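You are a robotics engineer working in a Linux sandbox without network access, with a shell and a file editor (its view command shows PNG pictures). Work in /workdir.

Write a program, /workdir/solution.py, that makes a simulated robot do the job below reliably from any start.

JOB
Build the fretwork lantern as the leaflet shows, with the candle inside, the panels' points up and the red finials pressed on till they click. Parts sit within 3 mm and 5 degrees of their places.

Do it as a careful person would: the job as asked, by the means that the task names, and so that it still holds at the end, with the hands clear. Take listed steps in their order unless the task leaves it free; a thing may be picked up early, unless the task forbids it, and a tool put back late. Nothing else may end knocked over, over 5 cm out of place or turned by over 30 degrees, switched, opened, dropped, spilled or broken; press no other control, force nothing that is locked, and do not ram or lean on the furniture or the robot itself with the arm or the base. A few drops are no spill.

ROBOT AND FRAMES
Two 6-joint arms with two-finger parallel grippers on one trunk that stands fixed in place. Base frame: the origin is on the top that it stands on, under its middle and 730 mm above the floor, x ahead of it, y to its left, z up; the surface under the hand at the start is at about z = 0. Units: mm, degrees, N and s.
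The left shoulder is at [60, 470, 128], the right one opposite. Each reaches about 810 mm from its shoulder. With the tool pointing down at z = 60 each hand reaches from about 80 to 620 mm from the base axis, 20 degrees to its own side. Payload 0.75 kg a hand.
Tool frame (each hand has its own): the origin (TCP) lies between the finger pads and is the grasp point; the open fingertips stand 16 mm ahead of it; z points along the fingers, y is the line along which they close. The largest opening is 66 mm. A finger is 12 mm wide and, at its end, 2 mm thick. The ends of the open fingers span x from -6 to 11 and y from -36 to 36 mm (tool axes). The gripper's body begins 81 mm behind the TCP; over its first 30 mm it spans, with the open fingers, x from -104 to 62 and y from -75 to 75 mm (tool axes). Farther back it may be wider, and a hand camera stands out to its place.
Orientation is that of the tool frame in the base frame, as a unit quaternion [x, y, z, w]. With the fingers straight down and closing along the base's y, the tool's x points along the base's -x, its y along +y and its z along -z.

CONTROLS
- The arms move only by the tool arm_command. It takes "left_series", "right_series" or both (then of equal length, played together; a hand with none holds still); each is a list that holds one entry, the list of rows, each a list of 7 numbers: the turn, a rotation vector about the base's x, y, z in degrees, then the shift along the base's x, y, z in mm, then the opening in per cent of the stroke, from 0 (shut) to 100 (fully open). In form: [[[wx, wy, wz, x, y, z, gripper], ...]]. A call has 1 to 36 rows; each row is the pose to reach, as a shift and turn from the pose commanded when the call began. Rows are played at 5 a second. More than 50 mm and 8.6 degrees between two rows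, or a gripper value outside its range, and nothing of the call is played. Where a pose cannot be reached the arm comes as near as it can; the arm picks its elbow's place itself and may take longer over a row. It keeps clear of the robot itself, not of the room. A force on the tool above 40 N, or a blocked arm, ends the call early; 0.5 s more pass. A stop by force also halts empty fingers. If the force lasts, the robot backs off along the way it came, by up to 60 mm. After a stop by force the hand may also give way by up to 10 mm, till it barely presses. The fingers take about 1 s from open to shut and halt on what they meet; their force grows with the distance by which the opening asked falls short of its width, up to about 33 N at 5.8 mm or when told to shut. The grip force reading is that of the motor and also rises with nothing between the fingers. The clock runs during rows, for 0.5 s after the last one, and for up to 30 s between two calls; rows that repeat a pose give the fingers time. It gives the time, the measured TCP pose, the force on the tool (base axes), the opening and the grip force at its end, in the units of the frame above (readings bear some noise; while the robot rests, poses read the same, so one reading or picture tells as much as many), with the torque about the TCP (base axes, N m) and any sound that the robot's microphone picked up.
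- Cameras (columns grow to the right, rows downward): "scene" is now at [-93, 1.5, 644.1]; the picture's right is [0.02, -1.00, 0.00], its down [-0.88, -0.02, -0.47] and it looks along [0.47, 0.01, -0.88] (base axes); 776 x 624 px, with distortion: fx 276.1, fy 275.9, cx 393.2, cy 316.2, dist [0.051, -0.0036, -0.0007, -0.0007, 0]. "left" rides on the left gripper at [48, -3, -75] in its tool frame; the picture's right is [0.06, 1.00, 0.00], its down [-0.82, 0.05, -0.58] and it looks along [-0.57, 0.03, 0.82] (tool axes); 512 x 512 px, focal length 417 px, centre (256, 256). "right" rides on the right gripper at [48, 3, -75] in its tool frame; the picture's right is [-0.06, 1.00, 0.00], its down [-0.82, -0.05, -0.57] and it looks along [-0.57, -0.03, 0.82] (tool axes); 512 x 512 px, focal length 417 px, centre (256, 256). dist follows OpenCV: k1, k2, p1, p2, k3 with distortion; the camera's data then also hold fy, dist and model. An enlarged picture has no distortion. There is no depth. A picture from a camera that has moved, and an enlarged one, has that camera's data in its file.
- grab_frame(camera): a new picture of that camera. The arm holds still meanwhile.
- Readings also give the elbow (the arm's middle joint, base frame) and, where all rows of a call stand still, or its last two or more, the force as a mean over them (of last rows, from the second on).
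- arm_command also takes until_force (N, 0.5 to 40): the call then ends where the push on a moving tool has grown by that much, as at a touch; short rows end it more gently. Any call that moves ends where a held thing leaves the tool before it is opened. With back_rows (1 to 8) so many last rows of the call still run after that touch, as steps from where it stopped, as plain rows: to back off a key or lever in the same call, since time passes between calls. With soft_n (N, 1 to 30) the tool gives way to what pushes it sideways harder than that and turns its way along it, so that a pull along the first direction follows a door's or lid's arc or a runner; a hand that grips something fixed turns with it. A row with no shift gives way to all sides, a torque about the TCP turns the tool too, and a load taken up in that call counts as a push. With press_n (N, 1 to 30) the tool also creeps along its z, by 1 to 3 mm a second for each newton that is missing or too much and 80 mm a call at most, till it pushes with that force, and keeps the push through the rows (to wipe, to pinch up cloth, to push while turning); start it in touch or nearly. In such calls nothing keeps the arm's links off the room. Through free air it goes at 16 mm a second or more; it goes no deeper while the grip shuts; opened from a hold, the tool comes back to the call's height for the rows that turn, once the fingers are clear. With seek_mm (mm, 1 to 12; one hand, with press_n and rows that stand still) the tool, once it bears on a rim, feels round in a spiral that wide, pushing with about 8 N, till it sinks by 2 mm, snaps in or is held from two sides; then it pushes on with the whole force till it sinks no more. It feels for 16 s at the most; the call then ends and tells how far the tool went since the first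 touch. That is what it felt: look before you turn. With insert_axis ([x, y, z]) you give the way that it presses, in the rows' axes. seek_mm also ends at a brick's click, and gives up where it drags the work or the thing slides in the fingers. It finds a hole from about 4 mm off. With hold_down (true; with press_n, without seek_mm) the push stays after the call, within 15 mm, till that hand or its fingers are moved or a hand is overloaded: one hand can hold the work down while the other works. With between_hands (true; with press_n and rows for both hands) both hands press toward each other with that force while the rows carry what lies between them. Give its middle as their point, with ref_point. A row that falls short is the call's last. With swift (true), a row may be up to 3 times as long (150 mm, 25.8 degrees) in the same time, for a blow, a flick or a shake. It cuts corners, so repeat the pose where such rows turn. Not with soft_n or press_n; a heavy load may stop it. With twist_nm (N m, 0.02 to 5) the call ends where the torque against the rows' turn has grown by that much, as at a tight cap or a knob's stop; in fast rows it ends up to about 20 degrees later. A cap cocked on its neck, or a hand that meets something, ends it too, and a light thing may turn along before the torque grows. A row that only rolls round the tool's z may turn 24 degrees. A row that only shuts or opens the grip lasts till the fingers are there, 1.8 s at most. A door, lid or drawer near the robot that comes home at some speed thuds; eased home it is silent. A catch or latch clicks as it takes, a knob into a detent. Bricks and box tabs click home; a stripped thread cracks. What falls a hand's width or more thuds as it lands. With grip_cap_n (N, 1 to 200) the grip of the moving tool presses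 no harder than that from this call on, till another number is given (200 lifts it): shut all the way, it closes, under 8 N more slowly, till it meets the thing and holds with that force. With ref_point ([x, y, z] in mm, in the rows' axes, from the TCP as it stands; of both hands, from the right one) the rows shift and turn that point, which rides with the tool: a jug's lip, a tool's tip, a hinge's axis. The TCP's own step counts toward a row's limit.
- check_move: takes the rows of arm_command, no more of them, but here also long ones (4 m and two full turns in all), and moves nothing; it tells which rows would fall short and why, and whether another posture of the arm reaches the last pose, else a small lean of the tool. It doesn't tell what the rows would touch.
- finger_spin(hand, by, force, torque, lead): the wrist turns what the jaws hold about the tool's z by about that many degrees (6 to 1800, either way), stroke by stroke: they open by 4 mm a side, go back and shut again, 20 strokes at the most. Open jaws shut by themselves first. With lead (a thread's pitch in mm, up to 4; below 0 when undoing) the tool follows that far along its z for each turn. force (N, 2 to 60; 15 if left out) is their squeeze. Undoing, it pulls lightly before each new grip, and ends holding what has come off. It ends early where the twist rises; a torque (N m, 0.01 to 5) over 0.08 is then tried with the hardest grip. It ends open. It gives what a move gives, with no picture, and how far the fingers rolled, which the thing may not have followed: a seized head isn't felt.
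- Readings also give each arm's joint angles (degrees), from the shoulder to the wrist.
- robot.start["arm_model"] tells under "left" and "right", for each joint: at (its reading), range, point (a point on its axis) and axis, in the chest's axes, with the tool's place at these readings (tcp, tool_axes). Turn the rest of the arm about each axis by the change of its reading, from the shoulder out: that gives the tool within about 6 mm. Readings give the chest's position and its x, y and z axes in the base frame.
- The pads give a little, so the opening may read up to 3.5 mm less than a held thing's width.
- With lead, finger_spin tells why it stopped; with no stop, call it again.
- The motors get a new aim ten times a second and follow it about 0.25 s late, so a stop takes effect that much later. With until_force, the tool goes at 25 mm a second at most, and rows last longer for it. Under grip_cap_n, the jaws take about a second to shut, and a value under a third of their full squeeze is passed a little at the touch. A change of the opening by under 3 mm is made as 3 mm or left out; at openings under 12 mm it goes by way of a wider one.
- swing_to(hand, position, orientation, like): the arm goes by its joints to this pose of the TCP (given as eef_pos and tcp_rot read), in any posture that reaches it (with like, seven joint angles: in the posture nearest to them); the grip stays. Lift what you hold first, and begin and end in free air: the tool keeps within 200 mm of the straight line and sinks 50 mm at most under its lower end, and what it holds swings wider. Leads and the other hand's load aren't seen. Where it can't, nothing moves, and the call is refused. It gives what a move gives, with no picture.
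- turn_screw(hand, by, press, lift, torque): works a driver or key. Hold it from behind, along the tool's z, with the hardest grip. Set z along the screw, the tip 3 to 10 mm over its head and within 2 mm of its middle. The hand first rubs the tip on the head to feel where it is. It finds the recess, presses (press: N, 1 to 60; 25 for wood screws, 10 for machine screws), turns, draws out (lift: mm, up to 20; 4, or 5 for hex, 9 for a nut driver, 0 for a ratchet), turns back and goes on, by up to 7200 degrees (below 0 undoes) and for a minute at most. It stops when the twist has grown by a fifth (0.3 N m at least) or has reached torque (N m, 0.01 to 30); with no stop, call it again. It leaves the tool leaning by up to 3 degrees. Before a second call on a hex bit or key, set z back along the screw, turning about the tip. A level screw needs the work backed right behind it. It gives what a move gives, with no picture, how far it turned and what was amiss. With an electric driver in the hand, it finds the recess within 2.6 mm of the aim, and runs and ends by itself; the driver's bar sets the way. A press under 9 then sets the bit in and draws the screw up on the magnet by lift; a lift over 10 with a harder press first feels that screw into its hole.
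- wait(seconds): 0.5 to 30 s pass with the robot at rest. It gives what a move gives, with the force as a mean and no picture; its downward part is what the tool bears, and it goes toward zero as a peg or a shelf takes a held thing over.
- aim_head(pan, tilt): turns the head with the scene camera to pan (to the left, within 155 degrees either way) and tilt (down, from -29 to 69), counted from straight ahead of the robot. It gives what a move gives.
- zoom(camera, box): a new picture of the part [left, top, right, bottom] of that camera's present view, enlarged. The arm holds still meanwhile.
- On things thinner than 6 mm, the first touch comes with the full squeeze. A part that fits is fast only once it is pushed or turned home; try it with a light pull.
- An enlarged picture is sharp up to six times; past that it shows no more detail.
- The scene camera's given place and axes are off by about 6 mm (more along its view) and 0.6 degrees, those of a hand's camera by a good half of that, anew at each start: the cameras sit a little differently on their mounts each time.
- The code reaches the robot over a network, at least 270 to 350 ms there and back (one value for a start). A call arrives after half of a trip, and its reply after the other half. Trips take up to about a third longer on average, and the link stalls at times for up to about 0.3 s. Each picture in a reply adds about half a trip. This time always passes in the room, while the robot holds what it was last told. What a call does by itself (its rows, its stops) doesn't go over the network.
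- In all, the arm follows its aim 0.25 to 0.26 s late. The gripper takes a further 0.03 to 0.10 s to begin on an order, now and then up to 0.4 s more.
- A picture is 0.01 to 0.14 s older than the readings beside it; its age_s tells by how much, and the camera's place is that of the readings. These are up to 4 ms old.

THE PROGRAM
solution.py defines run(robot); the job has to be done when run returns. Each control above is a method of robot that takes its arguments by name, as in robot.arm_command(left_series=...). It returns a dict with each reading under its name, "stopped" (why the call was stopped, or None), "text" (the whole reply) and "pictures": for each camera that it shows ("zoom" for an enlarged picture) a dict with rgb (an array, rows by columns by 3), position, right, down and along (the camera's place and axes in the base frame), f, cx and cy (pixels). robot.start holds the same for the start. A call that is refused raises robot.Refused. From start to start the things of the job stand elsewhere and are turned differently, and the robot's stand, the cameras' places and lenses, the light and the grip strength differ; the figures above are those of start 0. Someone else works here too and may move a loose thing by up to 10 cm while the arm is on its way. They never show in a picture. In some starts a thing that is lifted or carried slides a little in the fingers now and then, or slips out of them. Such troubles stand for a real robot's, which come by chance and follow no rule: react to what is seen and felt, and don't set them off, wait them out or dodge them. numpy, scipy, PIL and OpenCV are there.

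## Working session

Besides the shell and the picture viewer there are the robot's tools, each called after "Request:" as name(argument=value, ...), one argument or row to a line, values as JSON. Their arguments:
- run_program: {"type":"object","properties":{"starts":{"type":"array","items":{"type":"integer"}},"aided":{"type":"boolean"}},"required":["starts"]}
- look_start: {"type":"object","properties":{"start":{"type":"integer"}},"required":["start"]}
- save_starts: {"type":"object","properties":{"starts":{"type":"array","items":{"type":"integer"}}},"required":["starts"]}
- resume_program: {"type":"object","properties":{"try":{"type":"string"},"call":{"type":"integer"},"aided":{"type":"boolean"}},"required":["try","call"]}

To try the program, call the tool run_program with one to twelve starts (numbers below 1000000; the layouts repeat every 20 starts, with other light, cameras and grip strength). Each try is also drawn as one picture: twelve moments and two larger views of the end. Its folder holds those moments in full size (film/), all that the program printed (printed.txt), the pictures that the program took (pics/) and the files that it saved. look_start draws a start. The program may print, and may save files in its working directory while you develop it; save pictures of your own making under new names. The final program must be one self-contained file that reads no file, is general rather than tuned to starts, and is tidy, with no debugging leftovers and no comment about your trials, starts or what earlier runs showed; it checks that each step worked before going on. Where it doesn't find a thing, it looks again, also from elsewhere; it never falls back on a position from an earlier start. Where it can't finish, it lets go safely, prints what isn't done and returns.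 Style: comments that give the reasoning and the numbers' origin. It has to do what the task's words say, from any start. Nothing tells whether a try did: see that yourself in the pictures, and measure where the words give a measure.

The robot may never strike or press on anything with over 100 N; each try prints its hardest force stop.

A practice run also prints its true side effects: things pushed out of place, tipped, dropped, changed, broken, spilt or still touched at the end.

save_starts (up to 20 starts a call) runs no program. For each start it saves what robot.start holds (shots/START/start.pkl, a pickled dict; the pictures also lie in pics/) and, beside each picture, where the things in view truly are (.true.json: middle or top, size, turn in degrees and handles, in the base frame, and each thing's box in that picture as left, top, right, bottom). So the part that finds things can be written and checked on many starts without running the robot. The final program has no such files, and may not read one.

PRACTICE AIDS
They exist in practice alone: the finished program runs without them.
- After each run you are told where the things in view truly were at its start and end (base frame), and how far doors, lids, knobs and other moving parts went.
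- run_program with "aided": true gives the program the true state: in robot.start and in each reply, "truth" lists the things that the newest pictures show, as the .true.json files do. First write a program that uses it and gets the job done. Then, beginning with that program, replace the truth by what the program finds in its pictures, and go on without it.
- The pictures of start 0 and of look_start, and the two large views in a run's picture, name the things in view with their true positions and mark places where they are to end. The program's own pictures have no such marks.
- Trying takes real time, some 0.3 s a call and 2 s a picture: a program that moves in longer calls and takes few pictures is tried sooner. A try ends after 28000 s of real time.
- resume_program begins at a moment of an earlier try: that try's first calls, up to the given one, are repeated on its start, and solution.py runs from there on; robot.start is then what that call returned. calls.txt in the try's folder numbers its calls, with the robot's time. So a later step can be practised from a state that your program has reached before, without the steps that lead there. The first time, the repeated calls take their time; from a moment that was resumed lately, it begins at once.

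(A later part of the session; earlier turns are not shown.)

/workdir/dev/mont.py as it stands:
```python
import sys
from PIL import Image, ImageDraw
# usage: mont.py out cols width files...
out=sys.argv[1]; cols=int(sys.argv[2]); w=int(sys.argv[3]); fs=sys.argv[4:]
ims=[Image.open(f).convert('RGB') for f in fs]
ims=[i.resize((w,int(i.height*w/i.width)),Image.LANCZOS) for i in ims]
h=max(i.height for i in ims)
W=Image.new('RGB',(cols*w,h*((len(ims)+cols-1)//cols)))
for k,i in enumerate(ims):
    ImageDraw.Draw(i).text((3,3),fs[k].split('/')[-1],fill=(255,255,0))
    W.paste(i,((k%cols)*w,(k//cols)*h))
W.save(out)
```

Request:
run_program(
  starts=[8,13,10,6,31,34,36,39,20,25,37,21],
)

```text
start 8: the program ran to its end; ended at 1294 s after 578 calls; force stops 0; side effects: none; picture: runs/032_start8/film.png
truly, at the start (base frame, mm): lantern foot middle [345.0, 14.0, 11.0], turned 114.0 degrees; grooved post middle [273.0, 336.0, 75.0], turned 0.0 degrees; fretwork panel middle [403.0, 322.0, 56.0], turned 0.0 degrees; grooved post middle [273.0, 282.0, 75.0], turned 90.0 degrees; fretwork panel middle [403.0, 268.0, 56.0], turned 0.0 degrees; grooved post middle [273.0, 228.0, 75.0], turned -90.0 degrees; fretwork panel middle [403.0, 218.0, 56.0], turned 0.0 degrees; grooved post middle [273.0, 174.0, 75.0], turned 0.0 degrees; fretwork panel middle [403.0, 168.0, 56.0], turned 0.0 degrees; brass candle cup middle [71.0, -155.0, 7.0], turned 108.0 degrees; votive candle middle [243.0, -334.0, 20.0], turned 145.0 degrees; lantern roof middle [394.0, -205.0, 14.0], turned -97.0 degrees; brass cowl middle [530.0, -343.0, 20.0], turned 41.0 degrees; wooden finial middle [77.0, 145.0, 12.0], turned -52.0 degrees; wooden finial middle [157.0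, -76.0, 12.0], turned 97.0 degrees; wooden finial middle [263.0, -252.0, 12.0], turned 37.0 degrees
truly, at the end (base frame, mm): lantern foot middle [249.0, 45.0, 11.0], turned 165.0 degrees; grooved post middle [192.0, 13.0, 77.0], turned 165.0 degrees; fretwork panel middle [294.0, 34.0, 74.0], turned 75.0 degrees; grooved post middle [216.0, 102.0, 77.0], turned 75.0 degrees; grooved post middle [281.0, -11.0, 77.0], turned -105.0 degrees; fretwork panel middle [204.0, 58.0, 74.0], turned -105.0 degrees; grooved post middle [305.0, 78.0, 77.0], turned -15.0 degrees; brass candle cup middle [249.0, 46.0, 24.0], turned 81.0 degrees; votive candle middle [250.0, 47.0, 40.0], turned 160.0 degrees; lantern roof middle [249.0, 45.0, 132.0], turned 165.0 degrees; brass cowl middle [248.0, 45.0, 150.0], turned 102.0 degrees; wooden finial middle [192.0, 13.0, 149.0], turned -97.0 degrees; wooden finial middle [216.0, 102.0, 149.0], turned 66.0 degrees; wooden finial middle [281.0, -11.0, 149.0], turned 24.0 degrees; wooden finial middle [305.0, 78.0, 149.0], turned 116.0 degrees; sliding fretwork lid middle [156.0, 790.0, 22.0], turned -90.0 degrees
Trouble: the roof sticks on its way in.
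The lantern is built.

start 13: the program ran to its end; ended at 1231 s after 572 calls; force stops 0; side effects: none; picture: runs/032_start13/film.png
truly, at the start (base frame, mm): lantern foot middle [336.0, 64.0, 11.0], turned -158.0 degrees; grooved post middle [273.0, 336.0, 75.0], turned 0.0 degrees; fretwork panel middle [403.0, 322.0, 56.0], turned 0.0 degrees; grooved post middle [273.0, 282.0, 75.0], turned 90.0 degrees; fretwork panel middle [403.0, 268.0, 56.0], turned 0.0 degrees; grooved post middle [273.0, 228.0, 75.0], turned -90.0 degrees; fretwork panel middle [403.0, 218.0, 56.0], turned 0.0 degrees; grooved post middle [273.0, 174.0, 75.0], turned 0.0 degrees; fretwork panel middle [403.0, 168.0, 56.0], turned 0.0 degrees; brass candle cup middle [489.0, -244.0, 7.0], turned 71.0 degrees; votive candle middle [348.0, -134.0, 20.0], turned 60.0 degrees; lantern roof middle [466.0, -129.0, 16.0], turned -91.0 degrees; brass cowl middle [174.0, -158.0, 20.0], turned -175.0 degrees; wooden finial middle [342.0, -219.0, 12.0], turned -159.0 degrees; wooden finial middle [239.0, -74.0, 12.0], turned -40.0 degrees; wooden finial middle [126.0, -243.0, 12.0], turned -131.0 degrees
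truly, at the end (base frame, mm): lantern foot middle [266.0, 74.0, 11.0], turned 179.0 degrees; grooved post middle [220.0, 29.0, 77.0], turned 180.0 degrees; fretwork panel middle [221.0, 75.0, 74.0], turned -91.0 degrees; grooved post middle [221.0, 121.0, 77.0], turned 89.0 degrees; fretwork panel middle [266.0, 28.0, 74.0], turned -1.0 degrees; grooved post middle [312.0, 28.0, 77.0], turned -91.0 degrees; fretwork panel middle [313.0, 74.0, 74.0], turned 89.0 degrees; grooved post middle [313.0, 120.0, 77.0], turned -1.0 degrees; fretwork panel middle [267.0, 120.0, 74.0], turned -1.0 degrees; lantern roof middle [267.0, 74.0, 132.0], turned -91.0 degrees; brass cowl middle [266.0, 74.0, 150.0], turned 172.0 degrees; wooden finial middle [220.0, 29.0, 149.0], turned -84.0 degrees; wooden finial middle [221.0, 121.0, 149.0], turned -11.0 degrees; wooden finial middle [312.0, 28.0, 149.0], turned 168.0 degrees; wooden finial middle [313.0, 120.0, 149.0], turned 120.0 degrees; sliding fretwork lid middle [156.0, 790.0, 22.0], turned -90.0 degrees
Trouble: the right arm was stopped: stopped in row 8 (right hand): the held thing left the tool; the commanded pose is now the measured one.
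The lantern is built.

start 10: the program ran to its end; ended at 1212 s after 534 calls; force stops 0; side effects: none; picture: runs/032_start10/film.png
truly, at the start (base frame, mm): lantern foot middle [246.0, 8.0, 11.0], turned -93.0 degrees; grooved post middle [173.0, 336.0, 75.0], turned 0.0 degrees; fretwork panel middle [303.0, 322.0, 56.0], turned 0.0 degrees; grooved post middle [173.0, 282.0, 75.0], turned 90.0 degrees; fretwork panel middle [303.0, 268.0, 56.0], turned 0.0 degrees; grooved post middle [173.0, 228.0, 75.0], turned -90.0 degrees; fretwork panel middle [303.0, 218.0, 56.0], turned 0.0 degrees; grooved post middle [173.0, 174.0, 75.0], turned 0.0 degrees; fretwork panel middle [303.0, 168.0, 56.0], turned 0.0 degrees; brass candle cup middle [42.0, -166.0, 7.0], turned -49.0 degrees; votive candle middle [383.0, 9.0, 20.0], turned 137.0 degrees; lantern roof middle [348.0, -155.0, 17.0], turned -90.0 degrees; brass cowl middle [207.0, -284.0, 20.0], turned -100.0 degrees; wooden finial middle [230.0, -186.0, 12.0], turned 90.0 degrees; wooden finial middle [116.0, 14.0, 12.0], turned -22.0 degrees; wooden finial middle [76.0, -34.0, 12.0], turned 59.0 degrees
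truly, at the end (base frame, mm): lantern foot middle [256.0, 62.0, 11.0], turned -104.0 degrees; grooved post middle [201.0, 29.0, 77.0], turned 166.0 degrees; fretwork panel middle [302.0, 51.0, 74.0], turned 76.0 degrees; grooved post middle [223.0, 118.0, 77.0], turned 76.0 degrees; fretwork panel middle [267.0, 107.0, 74.0], turned -14.0 degrees; grooved post middle [290.0, 7.0, 77.0], turned -104.0 degrees; fretwork panel middle [211.0, 74.0, 74.0], turned -104.0 degrees; grooved post middle [312.0, 96.0, 77.0], turned -14.0 degrees; fretwork panel middle [246.0, 17.0, 74.0], turned 166.0 degrees; brass candle cup middle [257.0, 62.0, 24.0], turned -63.0 degrees; votive candle middle [257.0, 61.0, 40.0], turned 137.0 degrees; lantern roof middle [256.0, 62.0, 132.0], turned -14.0 degrees; brass cowl middle [256.0, 62.0, 150.0], turned -85.0 degrees; wooden finial middle [290.0, 7.0, 149.0], turned 108.0 degrees; wooden finial middle [201.0, 29.0, 149.0], turned -35.0 degrees; wooden finial middle [223.0, 118.0, 149.0], turned 29.0 degrees
The lantern is built.

start 6: the program ran to its end; ended at 1111 s after 474 calls; force stops 0; side effects: none; picture: runs/032_start6/film.png
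truly, at the start (base frame, mm): lantern foot middle [190.0, 42.0, 11.0], turned -89.0 degrees; grooved post middle [173.0, 336.0, 75.0], turned 0.0 degrees; fretwork panel middle [303.0, 322.0, 56.0], turned 0.0 degrees; grooved post middle [173.0, 282.0, 75.0], turned 90.0 degrees; fretwork panel middle [303.0, 268.0, 56.0], turned 0.0 degrees; grooved post middle [173.0, 228.0, 75.0], turned -90.0 degrees; fretwork panel middle [303.0, 218.0, 56.0], turned 0.0 degrees; grooved post middle [173.0, 174.0, 75.0], turned 0.0 degrees; fretwork panel middle [303.0, 168.0, 56.0], turned 0.0 degrees; brass candle cup middle [66.0, -161.0, 7.0], turned -152.0 degrees; votive candle middle [149.0, -76.0, 20.0], turned 18.0 degrees; lantern roof middle [348.0, -155.0, 17.0], turned -90.0 degrees; brass cowl middle [316.0, 21.0, 20.0], turned 95.0 degrees; wooden finial middle [222.0, -220.0, 12.0], turned 128.0 degrees; wooden finial middle [165.0, -340.0, 12.0], turned -39.0 degrees; wooden finial middle [252.0, -292.0, 12.0], turned 70.0 degrees
truly, at the end (base frame, mm): lantern foot middle [232.0, 39.0, 11.0], turned -105.0 degrees; grooved post middle [176.0, 7.0, 77.0], turned 165.0 degrees; fretwork panel middle [276.0, 26.0, 74.0], turned 74.0 degrees; grooved post middle [200.0, 96.0, 77.0], turned 75.0 degrees; fretwork panel middle [245.0, 83.0, 74.0], turned -15.0 degrees; grooved post middle [265.0, -17.0, 77.0], turned -105.0 degrees; fretwork panel middle [188.0, 50.0, 74.0], turned -105.0 degrees; grooved post middle [289.0, 71.0, 77.0], turned -15.0 degrees; fretwork panel middle [213.0, 535.0, 2.0], turned 109.0 degrees; brass candle cup middle [233.0, 40.0, 24.0], turned -166.0 degrees; votive candle middle [233.0, 41.0, 40.0], turned 18.0 degrees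; lantern roof middle [348.0, -155.0, 17.0], turned -90.0 degrees; brass cowl middle [362.0, -297.0, 20.0], turned 64.0 degrees; wooden finial middle [222.0, -220.0, 12.0], turned 128.0 degrees; wooden finial middle [165.0, -340.0, 12.0], turned -39.0 degrees; wooden finial middle [252.0, -292.0, 12.0], turned 70.0 degrees
Trouble: the cowl didn't stay where it was put.
Trouble: the panel isn't in the fingers as it should be.
Trouble: the left arm was stopped: stopped in row 33 (left hand): the held thing left the tool; the commanded pose is now the measured one.
Trouble: neither arm can bring the panel to its place.
Trouble: neither arm can bring the panel to its place.
Trouble: neither arm can bring the panel to its place.
Trouble: neither arm can bring the panel to its place.
Trouble: neither arm can bring the panel to its place.
Not yet built in: panel (1), roof (1), finial (4), cowl (1)

start 31: the program ran to its end; ended at 1340 s after 611 calls; force stops 0; side effects: none; picture: runs/032_start31/film.png
truly, at the start (base frame, mm): lantern foot middle [419.0, -57.0, 11.0], turned -92.0 degrees; grooved post middle [273.0, 236.0, 75.0], turned 0.0 degrees; fretwork panel middle [403.0, 222.0, 56.0], turned 0.0 degrees; grooved post middle [273.0, 182.0, 75.0], turned 90.0 degrees; fretwork panel middle [403.0, 168.0, 56.0], turned 0.0 degrees; grooved post middle [273.0, 128.0, 75.0], turned -90.0 degrees; fretwork panel middle [403.0, 118.0, 56.0], turned 0.0 degrees; grooved post middle [273.0, 74.0, 75.0], turned 0.0 degrees; fretwork panel middle [403.0, 68.0, 56.0], turned 0.0 degrees; brass candle cup middle [247.0, -23.0, 7.0], turned 142.0 degrees; votive candle middle [228.0, -223.0, 20.0], turned -68.0 degrees; lantern roof middle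 [448.0, -255.0, 17.0], turned -90.0 degrees; brass cowl middle [40.0, -187.0, 20.0], turned 37.0 degrees; wooden finial middle [397.0, -350.0, 12.0], turned 55.0 degrees; wooden finial middle [248.0, -130.0, 12.0], turned -13.0 degrees; wooden finial middle [325.0, -399.0, 12.0], turned -145.0 degrees
truly, at the end (base frame, mm): lantern foot middle [159.0, 189.0, 11.0], turned -106.0 degrees; fretwork panel middle [115.0, 201.0, 74.0], turned 75.0 degrees; grooved post middle [102.0, 157.0, 77.0], turned 164.0 degrees; fretwork panel middle [147.0, 145.0, 74.0], turned -16.0 degrees; grooved post middle [191.0, 132.0, 77.0], turned -106.0 degrees; grooved post middle [127.0, 246.0, 77.0], turned 75.0 degrees; votive candle middle [160.0, 187.0, 40.0], turned -53.0 degrees; lantern roof middle [159.0, 189.0, 132.0], turned -106.0 degrees; brass cowl middle [160.0, 189.0, 150.0], turned -38.0 degrees; wooden finial middle [191.0, 132.0, 149.0], turned -5.0 degrees; wooden finial middle [127.0, 246.0, 149.0], turned -11.0 degrees; wooden finial middle [216.0, 221.0, 149.0], turned -75.0 degrees; wooden finial middle [102.0, 157.0, 149.0], turned -122.0 degrees; sliding fretwork lid middle [156.0, 690.0, 22.0], turned -90.0 degrees
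Trouble: the fingers can't get round the panel.
The lantern is built.

start 34: the program ran to its end; ended at 1313 s after 565 calls; force stops 0; side effects: none; picture: runs/032_start34/film.png
truly, at the start (base frame, mm): lantern foot middle [318.0, 47.0, 11.0], turned -3.0 degrees; grooved post middle [173.0, 336.0, 75.0], turned 0.0 degrees; fretwork panel middle [303.0, 322.0, 56.0], turned 0.0 degrees; grooved post middle [173.0, 282.0, 75.0], turned 90.0 degrees; fretwork panel middle [303.0, 268.0, 56.0], turned 0.0 degrees; grooved post middle [173.0, 228.0, 75.0], turned -90.0 degrees; fretwork panel middle [303.0, 218.0, 56.0], turned 0.0 degrees; grooved post middle [173.0, 174.0, 75.0], turned 0.0 degrees; fretwork panel middle [303.0, 168.0, 56.0], turned 0.0 degrees; brass candle cup middle [213.0, -175.0, 7.0], turned 151.0 degrees; votive candle middle [8.0, -204.0, 20.0], turned -136.0 degrees; lantern roof middle [333.0, -125.0, 14.0], turned -98.0 degrees; brass cowl middle [295.0, -285.0, 20.0], turned -13.0 degrees; wooden finial middle [197.0, -95.0, 12.0], turned -52.0 degrees; wooden finial middle [159.0, -267.0, 12.0], turned -49.0 degrees; wooden finial middle [43.0, -286.0, 12.0], turned -20.0 degrees
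truly, at the end (base frame, mm): lantern foot middle [276.0, 62.0, 11.0], turned -16.0 degrees; grooved post middle [307.0, 5.0, 77.0], turned -106.0 degrees; fretwork panel middle [231.0, 74.0, 74.0], turned -106.0 degrees; grooved post middle [244.0, 119.0, 77.0], turned 74.0 degrees; fretwork panel middle [263.0, 18.0, 74.0], turned 164.0 degrees; grooved post middle [219.0, 31.0, 77.0], turned 164.0 degrees; lantern roof middle [276.0, 62.0, 132.0], turned 164.0 degrees; brass cowl middle [276.0, 62.0, 150.0], turned 16.0 degrees; wooden finial middle [333.0, 94.0, 149.0], turned -96.0 degrees; wooden finial middle [244.0, 119.0, 149.0], turned 174.0 degrees; wooden finial middle [219.0, 31.0, 149.0], turned -52.0 degrees; wooden finial middle [307.0, 5.0, 149.0], turned -136.0 degrees
Trouble: neither arm can bring the finial to its place.
The lantern is built.

start 36: the program ran to its end; ended at 1364 s after 619 calls; force stops 0; side effects: none; picture: runs/032_start36/film.png
truly, at the start (base frame, mm): lantern foot middle [425.0, 59.0, 11.0], turned -135.0 degrees; grooved post middle [273.0, 336.0, 75.0], turned 0.0 degrees; fretwork panel middle [403.0, 322.0, 56.0], turned 0.0 degrees; grooved post middle [273.0, 282.0, 75.0], turned 90.0 degrees; fretwork panel middle [403.0, 268.0, 56.0], turned 0.0 degrees; grooved post middle [273.0, 228.0, 75.0], turned -90.0 degrees; fretwork panel middle [403.0, 218.0, 56.0], turned 0.0 degrees; grooved post middle [273.0, 174.0, 75.0], turned 0.0 degrees; fretwork panel middle [403.0, 168.0, 56.0], turned 0.0 degrees; brass candle cup middle [247.0, -177.0, 7.0], turned 96.0 degrees; votive candle middle [234.0, -12.0, 20.0], turned -171.0 degrees; lantern roof middle [396.0, -149.0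, 15.0], turned -117.0 degrees; brass cowl middle [108.0, -247.0, 20.0], turned 141.0 degrees; wooden finial middle [190.0, 127.0, 12.0], turned 171.0 degrees; wooden finial middle [219.0, -264.0, 12.0], turned 5.0 degrees; wooden finial middle [285.0, 109.0, 12.0], turned 96.0 degrees
truly, at the end (base frame, mm): lantern foot middle [243.0, 46.0, 11.0], turned 165.0 degrees; grooved post middle [186.0, 14.0, 77.0], turned 165.0 degrees; fretwork panel middle [288.0, 34.0, 74.0], turned 74.0 degrees; grooved post middle [211.0, 103.0, 77.0], turned 75.0 degrees; grooved post middle [275.0, -10.0, 77.0], turned -105.0 degrees; fretwork panel middle [199.0, 59.0, 74.0], turned 74.0 degrees; fretwork panel middle [231.0, 2.0, 74.0], turned -16.0 degrees; lantern roof middle [243.0, 46.0, 132.0], turned 164.0 degrees; brass cowl middle [243.0, 45.0, 150.0], turned 111.0 degrees; wooden finial middle [300.0, 79.0, 149.0], turned 167.0 degrees; wooden finial middle [275.0, -10.0, 149.0], turned 3.0 degrees; wooden finial middle [211.0, 103.0, 149.0], turned 110.0 degrees; wooden finial middle [186.0, 14.0, 149.0], turned 128.0 degrees; sliding fretwork lid middle [156.0, 790.0, 22.0], turned -90.0 degrees
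Trouble: the candle isn't where it was.
The lantern is built.

start 39: the program ran to its end; ended at 1245 s after 555 calls; force stops 0; side effects: none; picture: runs/032_start39/film.png
truly, at the start (base frame, mm): lantern foot middle [52.0, 224.0, 11.0], turned -52.0 degrees; grooved post middle [223.0, 286.0, 75.0], turned 0.0 degrees; fretwork panel middle [353.0, 272.0, 56.0], turned 0.0 degrees; grooved post middle [223.0, 232.0, 75.0], turned 90.0 degrees; fretwork panel middle [353.0, 218.0, 56.0], turned 0.0 degrees; grooved post middle [223.0, 178.0, 75.0], turned -90.0 degrees; fretwork panel middle [353.0, 168.0, 56.0], turned 0.0 degrees; grooved post middle [223.0, 124.0, 75.0], turned 0.0 degrees; fretwork panel middle [353.0, 118.0, 56.0], turned 0.0 degrees; brass candle cup middle [146.0, -179.0, 7.0], turned -38.0 degrees; votive candle middle [368.0, 27.0, 20.0], turned 7.0 degrees; lantern roof middle [405.0, -176.0, 16.0], turned -89.0 degrees; brass cowl middle [255.0, -340.0, 20.0], turned 111.0 degrees; wooden finial middle [233.0, -101.0, 12.0], turned 58.0 degrees; wooden finial middle [381.0, -77.0, 12.0], turned 130.0 degrees; wooden finial middle [288.0, 43.0, 12.0], turned 124.0 degrees
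truly, at the end (base frame, mm): lantern foot middle [299.0, 7.0, 11.0], turned -30.0 degrees; grooved post middle [315.0, -56.0, 77.0], turned -120.0 degrees; fretwork panel middle [339.0, -17.0, 74.0], turned 60.0 degrees; grooved post middle [282.0, 70.0, 77.0], turned 60.0 degrees; fretwork panel middle [322.0, 46.0, 74.0], turned -30.0 degrees; grooved post middle [236.0, -10.0, 77.0], turned 150.0 degrees; fretwork panel middle [259.0, 29.0, 74.0], turned -120.0 degrees; grooved post middle [362.0, 24.0, 77.0], turned -30.0 degrees; fretwork panel middle [275.0, -34.0, 74.0], turned 150.0 degrees; brass candle cup middle [299.0, 7.0, 24.0], turned -23.0 degrees; votive candle middle [300.0, 6.0, 40.0], turned 37.0 degrees; lantern roof middle [299.0, 7.0, 132.0], turned 61.0 degrees; brass cowl middle [255.0, -340.0, 20.0], turned 111.0 degrees; wooden finial middle [199.0, -116.0, 12.0], turned 44.0 degrees; wooden finial middle [277.0, -153.0, 12.0], turned 99.0 degrees; wooden finial middle [312.0, 345.0, 12.0], turned 155.0 degrees
Trouble: neither arm can bring the finial to its place.
Trouble: neither arm can bring the finial to its place.
Trouble: neither arm can bring the finial to its place.
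Trouble: neither arm can bring the finial to its place.
Trouble: neither arm can bring the finial to its place.
Trouble: neither arm can bring the finial to its place.
Trouble: neither arm can bring the finial to its place.
Not yet built in: finial (3), cowl (1)

start 20: the program ran to its end; ended at 1351 s after 633 calls; force stops 0; side effects: none; picture: runs/032_start20/film.png
truly, at the start (base frame, mm): lantern foot middle [220.0, 24.0, 11.0], turned 168.0 degrees; grooved post middle [173.0, 336.0, 75.0], turned 0.0 degrees; fretwork panel middle [303.0, 322.0, 56.0], turned 0.0 degrees; grooved post middle [173.0, 282.0, 75.0], turned 90.0 degrees; fretwork panel middle [303.0, 268.0, 56.0], turned 0.0 degrees; grooved post middle [173.0, 228.0, 75.0], turned -90.0 degrees; fretwork panel middle [303.0, 218.0, 56.0], turned 0.0 degrees; grooved post middle [173.0, 174.0, 75.0], turned 0.0 degrees; fretwork panel middle [303.0, 168.0, 56.0], turned 0.0 degrees; brass candle cup middle [429.0, -285.0, 7.0], turned 40.0 degrees; votive candle middle [160.0, -102.0, 20.0], turned -34.0 degrees; lantern roof middle [348.0, -155.0, 17.0], turned -90.0 degrees; brass cowl middle [40.0, -316.0, 20.0], turned -137.0 degrees; wooden finial middle [341.0, -352.0, 12.0], turned -132.0 degrees; wooden finial middle [384.0, 98.0, 12.0], turned -40.0 degrees; wooden finial middle [362.0, 46.0, 12.0], turned -123.0 degrees
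truly, at the end (base frame, mm): lantern foot middle [247.0, 41.0, 11.0], turned 164.0 degrees; grooved post middle [215.0, 98.0, 77.0], turned 74.0 degrees; grooved post middle [279.0, -16.0, 77.0], turned -105.0 degrees; fretwork panel middle [204.0, 54.0, 74.0], turned -106.0 degrees; grooved post middle [191.0, 9.0, 77.0], turned 164.0 degrees; fretwork panel middle [235.0, -4.0, 74.0], turned 164.0 degrees; votive candle middle [248.0, 41.0, 40.0], turned -50.0 degrees; lantern roof middle [248.0, 41.0, 132.0], turned -106.0 degrees; brass cowl middle [248.0, 41.0, 150.0], turned 148.0 degrees; wooden finial middle [191.0, 9.0, 149.0], turned -102.0 degrees; wooden finial middle [304.0, 73.0, 149.0], turned -133.0 degrees; wooden finial middle [279.0, -16.0, 149.0], turned -139.0 degrees; wooden finial middle [215.0, 98.0, 149.0], turned -155.0 degrees
The lantern is built.

start 25: the program ran to its end; ended at 1476 s after 694 calls; force stops 0; side effects: none; picture: runs/032_start25/film.png
truly, at the start (base frame, mm): lantern foot middle [108.0, 209.0, 11.0], turned 134.0 degrees; grooved post middle [223.0, 286.0, 75.0], turned 0.0 degrees; fretwork panel middle [353.0, 272.0, 56.0], turned 0.0 degrees; grooved post middle [223.0, 232.0, 75.0], turned 90.0 degrees; fretwork panel middle [353.0, 218.0, 56.0], turned 0.0 degrees; grooved post middle [223.0, 178.0, 75.0], turned -90.0 degrees; fretwork panel middle [353.0, 168.0, 56.0], turned 0.0 degrees; grooved post middle [223.0, 124.0, 75.0], turned 0.0 degrees; fretwork panel middle [353.0, 118.0, 56.0], turned 0.0 degrees; brass candle cup middle [241.0, -238.0, 7.0], turned 68.0 degrees; votive candle middle [386.0, -37.0, 20.0], turned 10.0 degrees; lantern roof middle [398.0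, -205.0, 17.0], turned -90.0 degrees; brass cowl middle [91.0, -244.0, 20.0], turned 33.0 degrees; wooden finial middle [300.0, -401.0, 12.0], turned 104.0 degrees; wooden finial middle [326.0, 63.0, 12.0], turned -43.0 degrees; wooden finial middle [257.0, 38.0, 12.0], turned -90.0 degrees
truly, at the end (base frame, mm): lantern foot middle [282.0, 11.0, 11.0], turned -122.0 degrees; grooved post middle [267.0, 74.0, 77.0], turned 58.0 degrees; fretwork panel middle [258.0, -28.0, 74.0], turned 148.0 degrees; grooved post middle [219.0, -4.0, 77.0], turned 148.0 degrees; fretwork panel middle [322.0, -13.0, 74.0], turned 58.0 degrees; grooved post middle [346.0, 26.0, 77.0], turned -32.0 degrees; fretwork panel middle [306.0, 50.0, 74.0], turned -31.0 degrees; grooved post middle [297.0, -52.0, 77.0], turned -122.0 degrees; fretwork panel middle [244.0, 36.0, 74.0], turned -122.0 degrees; lantern roof middle [282.0, 11.0, 132.0], turned -32.0 degrees; brass cowl middle [91.0, -244.0, 20.0], turned 33.0 degrees; wooden finial middle [297.0, -52.0, 149.0], turned 148.0 degrees; wooden finial middle [346.0, 26.0, 149.0], turned 48.0 degrees; wooden finial middle [270.0, 415.0, 12.0], turned 49.0 degrees; wooden finial middle [219.0, -4.0, 149.0], turned -147.0 degrees; sliding fretwork lid middle [106.0, 740.0, 22.0], turned -90.0 degrees
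Trouble: the finial isn't where it was.
Trouble: the left arm was stopped: out of reach.
Trouble: the left arm was stopped: out of reach.
Trouble: the finial isn't where it was.
Trouble: the left arm was stopped: out of reach.
Trouble: the finial isn't where it was.
Trouble: the left arm was stopped: out of reach.
Trouble: the finial isn't where it was.
Not yet built in: finial (1), cowl (1)

start 37: the program ran to its end; ended at 1706 s after 799 calls; force stops 0; side effects: none; picture: runs/032_start37/film.png
truly, at the start (base frame, mm): lantern foot middle [228.0, 48.0, 11.0], turned -88.0 degrees; grooved post middle [173.0, 336.0, 75.0], turned 0.0 degrees; fretwork panel middle [303.0, 322.0, 56.0], turned 0.0 degrees; grooved post middle [173.0, 282.0, 75.0], turned 90.0 degrees; fretwork panel middle [303.0, 268.0, 56.0], turned 0.0 degrees; grooved post middle [173.0, 228.0, 75.0], turned -90.0 degrees; fretwork panel middle [303.0, 218.0, 56.0], turned 0.0 degrees; grooved post middle [173.0, 174.0, 75.0], turned 0.0 degrees; fretwork panel middle [303.0, 168.0, 56.0], turned 0.0 degrees; brass candle cup middle [376.0, 14.0, 7.0], turned 176.0 degrees; votive candle middle [376.0, 99.0, 20.0], turned -10.0 degrees; lantern roof middle [345.0, -183.0, 17.0], turned -84.0 degrees; brass cowl middle [305.0, -318.0, 20.0], turned -30.0 degrees; wooden finial middle [-28.0, -212.0, 12.0], turned -125.0 degrees; wooden finial middle [100.0, -144.0, 12.0], turned 0.0 degrees; wooden finial middle [112.0, 4.0, 12.0], turned -107.0 degrees
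truly, at the end (base frame, mm): lantern foot middle [264.0, 32.0, 11.0], turned -30.0 degrees; grooved post middle [281.0, -31.0, 77.0], turned -120.0 degrees; fretwork panel middle [288.0, 72.0, 74.0], turned -30.0 degrees; grooved post middle [201.0, 15.0, 77.0], turned 150.0 degrees; fretwork panel middle [225.0, 56.0, 74.0], turned -120.0 degrees; grooved post middle [327.0, 49.0, 77.0], turned -30.0 degrees; fretwork panel middle [241.0, -8.0, 74.0], turned 150.0 degrees; grooved post middle [248.0, 95.0, 77.0], turned 60.0 degrees; fretwork panel middle [305.0, 9.0, 74.0], turned 60.0 degrees; brass candle cup middle [265.0, 31.0, 24.0], turned 178.0 degrees; votive candle middle [266.0, 31.0, 40.0], turned 20.0 degrees; lantern roof middle [265.0, 32.0, 132.0], turned -30.0 degrees; brass cowl middle [265.0, 31.0, 150.0], turned 15.0 degrees; wooden finial middle [201.0, 15.0, 149.0], turned 160.0 degrees; wooden finial middle [248.0, 95.0, 149.0], turned -61.0 degrees; wooden finial middle [281.0, -31.0, 149.0], turned -173.0 degrees
Trouble: the foot isn't where it was.
Trouble: the cup won't go into its place.
The lantern is built.

start 21: the program ran to its end; ended at 1403 s after 631 calls; force stops 0; side effects: none; picture: runs/032_start21/film.png
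truly, at the start (base frame, mm): lantern foot middle [342.0, 39.0, 11.0], turned 165.0 degrees; grooved post middle [273.0, 336.0, 75.0], turned 0.0 degrees; fretwork panel middle [403.0, 322.0, 56.0], turned 0.0 degrees; grooved post middle [273.0, 282.0, 75.0], turned 90.0 degrees; fretwork panel middle [403.0, 268.0, 56.0], turned 0.0 degrees; grooved post middle [273.0, 228.0, 75.0], turned -90.0 degrees; fretwork panel middle [403.0, 218.0, 56.0], turned 0.0 degrees; grooved post middle [273.0, 174.0, 75.0], turned 0.0 degrees; fretwork panel middle [403.0, 168.0, 56.0], turned 0.0 degrees; brass candle cup middle [96.0, 53.0, 7.0], turned -50.0 degrees; votive candle middle [109.0, -230.0, 20.0], turned 85.0 degrees; lantern roof middle [418.0, -128.0, 15.0], turned -89.0 degrees; brass cowl middle [216.0, -140.0, 20.0], turned 118.0 degrees; wooden finial middle [280.0, -270.0, 12.0], turned -18.0 degrees; wooden finial middle [342.0, -265.0, 12.0], turned 111.0 degrees; wooden finial middle [435.0, -312.0, 12.0], turned -131.0 degrees
truly, at the end (base frame, mm): lantern foot middle [252.0, 38.0, 11.0], turned 165.0 degrees; grooved post middle [196.0, 6.0, 77.0], turned 165.0 degrees; fretwork panel middle [297.0, 27.0, 74.0], turned 75.0 degrees; grooved post middle [220.0, 95.0, 77.0], turned 76.0 degrees; fretwork panel middle [264.0, 83.0, 74.0], turned -15.0 degrees; grooved post middle [285.0, -18.0, 77.0], turned -105.0 degrees; fretwork panel middle [208.0, 50.0, 74.0], turned -105.0 degrees; grooved post middle [309.0, 71.0, 77.0], turned -15.0 degrees; fretwork panel middle [240.0, -7.0, 74.0], turned 165.0 degrees; brass candle cup middle [252.0, 38.0, 24.0], turned -94.0 degrees; votive candle middle [253.0, 38.0, 40.0], turned 84.0 degrees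; lantern roof middle [252.0, 38.0, 132.0], turned -105.0 degrees; brass cowl middle [252.0, 38.0, 150.0], turned 148.0 degrees; wooden finial middle [196.0, 6.0, 149.0], turned -18.0 degrees; wooden finial middle [285.0, -18.0, 149.0], turned 139.0 degrees; wooden finial middle [309.0, 71.0, 149.0], turned -118.0 degrees
The lantern is built.
```

```bash
cd /workdir; for s in 39 25; do echo == $s; grep -E "site|finial (direct|RELAY|ASIDE)|TROUBLE|set down|gone|!" runs/032_start$s/log.txt | grep -v snap | sed -E 's/ +/ /g' | cut -c1-210 | head -24; done; echo == 6; grep -n "TROUBLE" runs/032_start6/log.txt | head -3 | cut -c1-100
```

```text
== 39
39 83 site [295.0, 0.0, 0.0, 0.0, 0.0, 60.0] 20.5 foot [47.3, 220.0, -0.6, 0.0, 0.1, 37.9]
52 130 set down 0.93 [ 1.1 -0.26 -1.73 0.16 -0.21 0.06]
52 130 finial ASIDE left 6.9 lean 30 [373.1, -84.5, -0.3, 0.2, -0.7, -60.0] [270.0, -160.0, 0.0, -0.0, -0.0, -90.0]
67 164 set down 0.86 [-0.84 -0.14 -2.69 -0.07 -0.06 -0.21]
67 164 finial ASIDE left 5.5 lean 10 [281.1, 36.8, -0.3, 0.5, -0.2, -90.0] [310.0, 340.0, 0.0, 0.0, 0.0, -60.0]
82 201 set down 0.94 [-0.82 -1.36 -2.02 0.16 -0.13 0.27]
82 201 finial ASIDE left 6.3 lean 20 [225.0, -107.3, -0.2, -0.5, -0.7, -120.0] [190.0, -120.0, 0.0, -0.0, -0.0, -135.0]
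95 231 set down 0.94 [ 0.11 -2.44 -2.52 0.08 -0.01 0.26]
110 267 set down 0.99 [-1.05 -0.76 -1.82 0. 0.19 -0.1 ]
467 1047 finial direct right 0.5 lean 0 [327.6, -282.1, -0.4, -0.7, -0.1, 30.0] [311.8, -59.5, 138.8, 0.0, 0.0, 59.9]
469 1056 finial direct right 0.3 lean 0 [334.8, -278.4, 0.1, -0.4, 0.5, 60.0] [311.8, -59.5, 138.8, 0.0, 0.0, 59.9]
498 1115 TROUBLE neither arm can bring the finial to its place
510 1140 TROUBLE neither arm can bring the finial to its place
519 1161 TROUBLE neither arm can bring the finial to its place
528 1182 TROUBLE neither arm can bring the finial to its place
537 1202 TROUBLE neither arm can bring the finial to its place
546 1222 TROUBLE neither arm can bring the finial to its place
555 1241 TROUBLE neither arm can bring the finial to its place
== 25
40 81 site [280.0, 15.0, 0.0, 0.0, 0.0, 60.0] 13.8 foot [104.0, 209.5, 0.2, -0.0, 0.1, 43.9]
40 81 finial ASIDE left 6.1 lean 20 [323.7, 65.5, -0.3, 0.4, -0.0, -60.0] [190.0, -120.0, 0.0, 0.0, 0.0, 45.0]
55 131 set down 1.0 [ 4.92 -0.66 -0.71 0. -0.02 0.36]
55 131 finial ASIDE left 5.2 lean 0 [255.0, 39.3, -0.3, -0.1, 0.0, -60.0] [290.0, 340.0, 0.0, 0.0, 0.0, 75.0]
69 171 set down 0.94 [ 0.64 -0.64 -1.4 -0.28 -0.09 -0.43]
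84 212 set down 1.0 [ 0.99 -1.01 0.74 -0.32 0.23 0.03]
477 1048 finial direct right 0.5 lean 0 [301.8, -400.8, -0.3, -0.5, -0.2, 15.0] [218.7, -1.6, 138.8, 0.0, 0.0, 58.8]
479 1058 finial direct right 0.5 lean 0 [346.1, -349.8, -0.3, -0.5, -0.3, 15.0] [218.7, -1.6, 138.8, 0.0, 0.0, 58.8]
530 1158 finial direct right 0.5 lean 0 [306.3, -398.1, -0.5, -0.3, 0.0, 15.0] [297.5, -49.2, 138.8, 0.0, 0.0, 58.8]
561 1222 finial direct left 1.0 lean 0 [290.6, 339.4, -1.4, -0.2, -0.2, -45.4] [345.3, 29.8, 138.8, 0.0, 0.0, -1.1]
564 1231 TROUBLE the finial isn't where it was
577 1245 finial direct right 1.4 lean 20 [198.0, -121.3, -0.7, -0.4, 0.5, 75.4] [345.3, 29.8, 138.8, 0.0, 0.0, 58.9]
617 1336 finial direct left 5.2 lean 38 [271.9, 425.2, 10.4, 32.0, -85.3, 32.3] [266.1, 77.2, 138.8, 0.0, 0.0, -1.2]
618 1343 ! arm_command None ["left hand out of reach, approached as far as the arm can: row 32 (row 32: the arm would meet the robot's body; short by 4.0 mm and 0.0 degrees)"]
618 1343 TROUBLE the left arm was stopped: out of reach
629 1353 finial direct left 5.7 lean 45 [271.9, 425.2, 10.4, 32.0, -85.3, 32.3] [266.1, 77.2, 138.8, 0.0, 0.0, 13.8]
632 1366 ! arm_command None ["left hand out of reach, approached as far as the arm can: row 3 (row 3: the arm would meet the robot's body; short by 7.0 mm and 1.0 degrees)"]
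632 1366 TROUBLE the left arm was stopped: out of reach
643 1375 finial direct left 6.5 lean 51 [271.1, 424.1, 11.7, 102.2, 39.8, -102.5] [266.1, 77.2, 138.8, -0.0, -0.0, -91.2]
645 1388 TROUBLE the finial isn't where it was
655 1398 finial direct left 5.2 lean 38 [271.9, 425.2, 10.3, 32.1, -85.2, 32.5] [266.1, 77.2, 138.8, 0.0, 0.0, -1.2]
656 1409 ! arm_command None ["left hand out of reach, approached as far as the arm can: row 22 (row 22: the arm would meet the robot's body; short by 7.0 mm and 0.0 degrees)"]
656 1409 TROUBLE the left arm was stopped: out of reach
667 1419 finial direct left 5.7 lean 45 [271.9, 425.2, 10.3, 32.1, -85.2, 32.5] [266.1, 77.2, 138.8, 0.0, 0.0, 13.8]
== 6
44:66 182 TROUBLE the cowl didn't stay where it was put
213:395 869 TROUBLE the panel isn't in the fingers as it should be
215:398 882 TROUBLE the left arm was stopped: stopped in row 33 (left hand): the held thing left the
```

```bash
cd /workdir; dev/lg 032 25 556 620 all | grep -v settle | head -40; echo; dev/lg 032 6 55 70;  dev/lg 032 6 362 400; echo; dev/lg 032 39 0 40 all | grep -v "found p" | cut -c1-170;  dev/lg 032 39 96 140 all | grep calib; ls runs/032_start6/fit | awk '$1>"0385"' | head -20 | tr '\n' ' '
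```

```text
559 1217 ! arm_command None ['heard: snap']
559 1217 press right 9 [-1.43 -0.44 -1.11] [-0.03 0.15 0.06] [0.9, 0.9, 10.3]
561 1222 checkpoint install13
561 1222 finial direct left 1.0 lean 0 [290.6, 339.4, -1.4, -0.2, -0.2, -45.4] [345.3, 29.8, 138.8, 0.0, 0.0, -1.1]
564 1231 TROUBLE the finial isn't where it was
577 1245 found finial 1 [271.9, 425.2, 10.4, 102.8, 38.5, -103.7]
577 1245 finial direct right 1.4 lean 20 [198.0, -121.3, -0.7, -0.4, 0.5, 75.4] [345.3, 29.8, 138.8, 0.0, 0.0, 58.9]
579 1255 seen 0.83 [0.17 0.55 -0.28 -0.3 0.02 0. ]
586 1268 hold [-0.27 -0.14 -1.18 0.64 -0.95 -0.14] 21.6
589 1275 guides [0.3 -0.23]
589 1275 try 0 miss [0.99 -0.37 -0.3 ] -0.3 turn [-0.6 0.48 0.37] F [0.2, -0.1, -0.5] reg [-0.01 0.71 0.18]
595 1286 guides [0.26 -0.21]
595 1286 try 1 miss [-2.12 0.77 -0.84] -0.8 turn [0.39 -0.17 0.17] F [0.3, 0.9, 2.8] reg [0.21 1.02 0.22]
602 1298 guides [0.42 -0.31]
602 1298 try 2 miss [0.41 1.15 -2.59] -2.6 turn [0.16 -0.32 -0.21] F [-0.9, -0.6, -0.5] reg [0.18 0.17 0.43]
603 1302 lower 0 3.0 [0.21 0.36 0.19 0.34 -0.31 -0.19] [-0.8, 0.0, 2.1]
607 1306 left at 0.82 191 [0.71 -0.19 1.67 -0.58 0.59 0. ] 2
615 1331 ! arm_command None ['heard: snap']
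615 1331 press left 9 [0.26 1.55 -1.93] [0.53 0.06 -0.13] [-1.2, 0.0, 8.8]
617 1336 checkpoint install14
617 1336 finial direct left 5.2 lean 38 [271.9, 425.2, 10.4, 32.0, -85.3, 32.3] [266.1, 77.2, 138.8, 0.0, 0.0, -1.2]
618 1343 ! arm_command None ["left hand out of reach, approached as far as the arm can: row 32 (row 32: the arm would meet the robot's body; short by 4.0 mm and 0.0 degrees)"]
618 1343 TROUBLE the left arm was stopped: out of reach

60 167 hold [-0.55 -0.33 -1.11 -0.02 -0.4 -0.04] 13.7
66 182 set down 0.18 [0.18 4.17 -0.5 0.12 0.03 0.06]
66 182 TROUBLE the cowl didn't stay where it was put
365 794 hold [-1.82 -0.41 0.67 -0.03 -0.72 -0.1 ] 2.9
368 802 try 0 miss [1.71 -1.62 28.82] 29.0 turn [0.19 -0.18 0.56] F [1.1, -2.1, 0.3] reg [0.03 -0.4 0.3 ]
376 818 try 1 miss [-0.01 -1.26 -3.56] -3.6 turn [-0.04 -0.1 -0.1 ] F [0.7, -2.7, 1.2] reg [0.1 -0.28 0.25]
377 823 lower 87 0.0 [-0.25 -0.06 87.47 0.01 -0. -0.06] [0.6, -2.1, 0.6]
378 827 lower 59 0.0 [0.12 -0.45 60.72 -0.24 -0.08 -0.06] [0.7, -0.9, 1.2]
379 830 lower 31 0.0 [-0.08 1.02 32.06 0.07 0.03 -0.04] [0.8, 0.2, -0.7]
380 835 lower 0 3.0 [0.97 -0.11 0.15 -0.2 -0.36 -0.26] [0.2, 0.5, 4.8]
384 839 left at 0.95 95 [-0.03 0.79 -0.48 0.06 0.04 -0.21] 2
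384 839 panel direct left 0.8 lean 10 [305.1, 172.7, 4.1, 2.2, 0.5, 0.4] [224.2, -2.3, 22.0, 0.0, 0.0, 165.1]
386 848 seen 0.97 [-0.7 1.06 -0.14 0.65 0.53 -0.05]
391 858 hold [-0.08 -0.33 -1.13 -0.04 -0.63 -0.16] 2.9
395 869 TROUBLE the panel isn't in the fingers as it should be
398 882 ! arm_command stopped in row 33 (left hand): the held thing left the tool; the commanded pose is now the measured one ['heard: thud', 'stopped in row 33 (left hand): the held thing left the to
398 882 TROUBLE the left arm was stopped: stopped in row 33 (left hand): the held thing left the tool; the commanded pose is now the measured one

13 13 found foot 0 [49.9, 217.5, -3.2, -0.6, 0.4, 38.3]
13 13 found roof 0 [401.7, -181.3, 10.2, 7.1, 0.3, 1.0]
13 13 found cowl 0 [252.9, -346.8, -0.4, -0.3, 0.3, 0.0]
13 13 found cup 0 [143.4, -185.5, -0.3, -0.2, 0.3, -0.0]
13 13 found candle 0 [364.0, 20.3, -0.6, -0.4, -0.1, -0.0]
13 13 found finial 0 [334.1, -281.6, -0.3, -0.6, -0.4, -0.0]
13 13 found finial 0 [283.9, 36.4, -0.4, -0.0, -0.7, 0.0]
13 13 found finial 0 [376.7, -83.6, -0.4, -0.2, -0.7, -0.0]
13 13 found finial 0 [229.4, -107.6, -0.1, -0.7, 0.5, -0.0]
32 83 calibrated [47.3, 220.0, -0.6, 0.0, 0.1, 37.9] [2.81 -2.1 -3.62 -0.47 0.17 0.45] [8, 0] [-0.48 0.05 0.6 3.15 -0.36 -0.68 0.41 -1.18 2.59 -0.22 0.12 0.02 0.65 -0.64 
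32 83 checkpoint find_foot0
39 83 found roof 0 [395.7, -182.1, 11.5, 7.5, 0.1, 0.5]
39 83 found cowl 0 [245.4, -346.2, -0.5, 0.2, 0.1, 0.0]
39 83 found cup 0 [137.6, -184.4, -0.3, -0.0, 0.1, -0.0]
39 83 found candle 0 [361.4, 20.0, -0.3, -0.1, -0.2, 0.0]
39 83 found finial 0 [327.6, -282.1, -0.4, -0.6, -0.3, -0.0]
39 83 found finial 0 [373.1, -84.5, -0.3, -0.2, -0.6, -0.0]
39 83 found finial 0 [281.1, 36.8, -0.3, 0.2, -0.4, 0.0]
39 83 found finial 0 [225.0, -107.3, -0.2, -0.7, 0.1, -0.0]
39 83 site [295.0, 0.0, 0.0, 0.0, 0.0, 60.0] 20.5 foot [47.3, 220.0, -0.6, 0.0, 0.1, 37.9]
39 83 checkpoint find_kit0
39 83 candle ASIDE left 4.0 lean 0 [361.4, 20.0, -0.3, 0.0, -0.2, -60.0] [430.0, 340.0, 0.0, 0.0, 0.0, 15.0]
0386.jpg 0391.jpg 0394.jpg 0395.jpg 0415.jpg 0417.jpg 0429.jpg 0432.jpg 0446.jpg 
```

```bash
cd /workdir; grep -E "^(394|395|66) " runs/032_start6/fits.txt | sed -E 's/ +/ /g' | cut -c1-150; python3 dev/mont.py /tmp/m.png 4 380 runs/032_start6/fit/0391.jpg runs/032_start6/fit/0394.jpg runs/032_start6/fit/0395.jpg runs/032_start6/fit/0066.jpg runs/032_start25/fit/0564.jpg runs/032_start25/fit/0645.jpg runs/032_start25/fit/0069.jpg $(ls runs/032_start6/fit/006[0-5].jpg | tail -1)
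```

```text
66 cowl 0.18 66:26/141 moved [-0.71 3.68 -0.02 0.12 0.03 -0. ] sd [0.17 0.21 0.55 0.33 0.35 0.1 ]
395 lantern 0.91 395:545/599 moved [-0.09 -0.02 -0.01 -0. -0.01 0.05] sd [0.06 0.04 0.03 0.02 0.02 0.03]
394 lantern 0.86 394:291/341 moved [ 0.26 -0.35 0.23 0.02 0. -0.09] sd [0.12 0.14 0.2 0.07 0.06 0.05]
395 lantern 0.90 395:536/596 moved [ 0.27 0.01 -0.48 -0.01 -0.04 -0.02] sd [0.12 0.05 0.23 0.03 0.04 0.03]
394 panel 0.28 394:24/87 395:15/47 moved [ 0.58 -1.01 -0.08 -0.79 -0.12 -0.4 ] sd [0.29 0.13 0.45 0.09 0.2 0.2 ]
394 panel 0.35 394:19/73 395:20/44 moved [ 1.66 -1.26 1.27 -0.56 1.13 -0.24] sd [0.78 0.14 1.08 0.09 0.44 0.17]
394 panel 0.29 394:22/83 395:16/49 moved [-4.77 1.66 0.44 0.18 0.75 -0.66] sd [0.32 0.14 0.53 0.09 0.23 0.22]
394 panel 0.37 394:25/61 395:13/45 moved [-3.7 1.37 1.16 0.34 1.89 -0.75] sd [0.42 0.14 0.74 0.1 0.28 0.19]
394 panel 0.47 394:64/127 395:18/53 moved [ 18.75 -6.07 -10.07 -4.1 -12.09 -0.15] sd [0.4 0.1 0.68 0.07 0.28 0.1 ]
394 panel 0.52 394:74/110 395:14/58 moved [ 25.89 -8.09 -11.57 -4.69 -14.64 0.25] sd [0.18 0.1 0.19 0.08 0.17 0.09]
394 panel 0.41 394:44/131 395:32/56 moved [17.62 -5.46 -0.13 -2.12 -7.56 1.74] sd [0.37 0.08 0.65 0.06 0.21 0.12]
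394 panel 0.30 394:23/82 moved [ 0.53 0.07 -0.06 -0.29 -0.27 -0.32] sd [0.28 0.2 0.5 0.12 0.2 0.25]
394 panel 0.34 394:23/67 moved [ 1.81 -1.17 -0.97 -1.41 -0.94 -1.82] sd [0.57 0.29 2.04 0.15 0.33 0.27]
394 panel 0.44 394:47/107 moved [ 2.84 -0.57 -0.61 -1.44 -3.54 -1.44] sd [0.38 0.22 1.95 0.12 0.26 0.2 ]
394 panel 0.38 394:28/70 moved [ 0.99 -0.04 -0.2 -0.48 -0.7 -1.04] sd [0.36 0.23 2.21 0.13 0.24 0.24]
394 panel 0.48 394:58/119 moved [ 6.42 -2.19 -2.55 -2.89 -7.18 -1.49] sd [0.4 0.25 2.29 0.11 0.31 0.23]
394 panel 0.27 394:30/115 moved [-0.7 -3.44 -0.29 -1.02 1.46 2.23] sd [9.32 2.14 3.3 1.16 5.2 0.32]
394 panel 0.44 394:37/80 moved [16.42 -4.56 -8.56 -0.99 -5.13 -1.98] sd [0.46 0.21 0.33 0.16 0.27 0.26]
```

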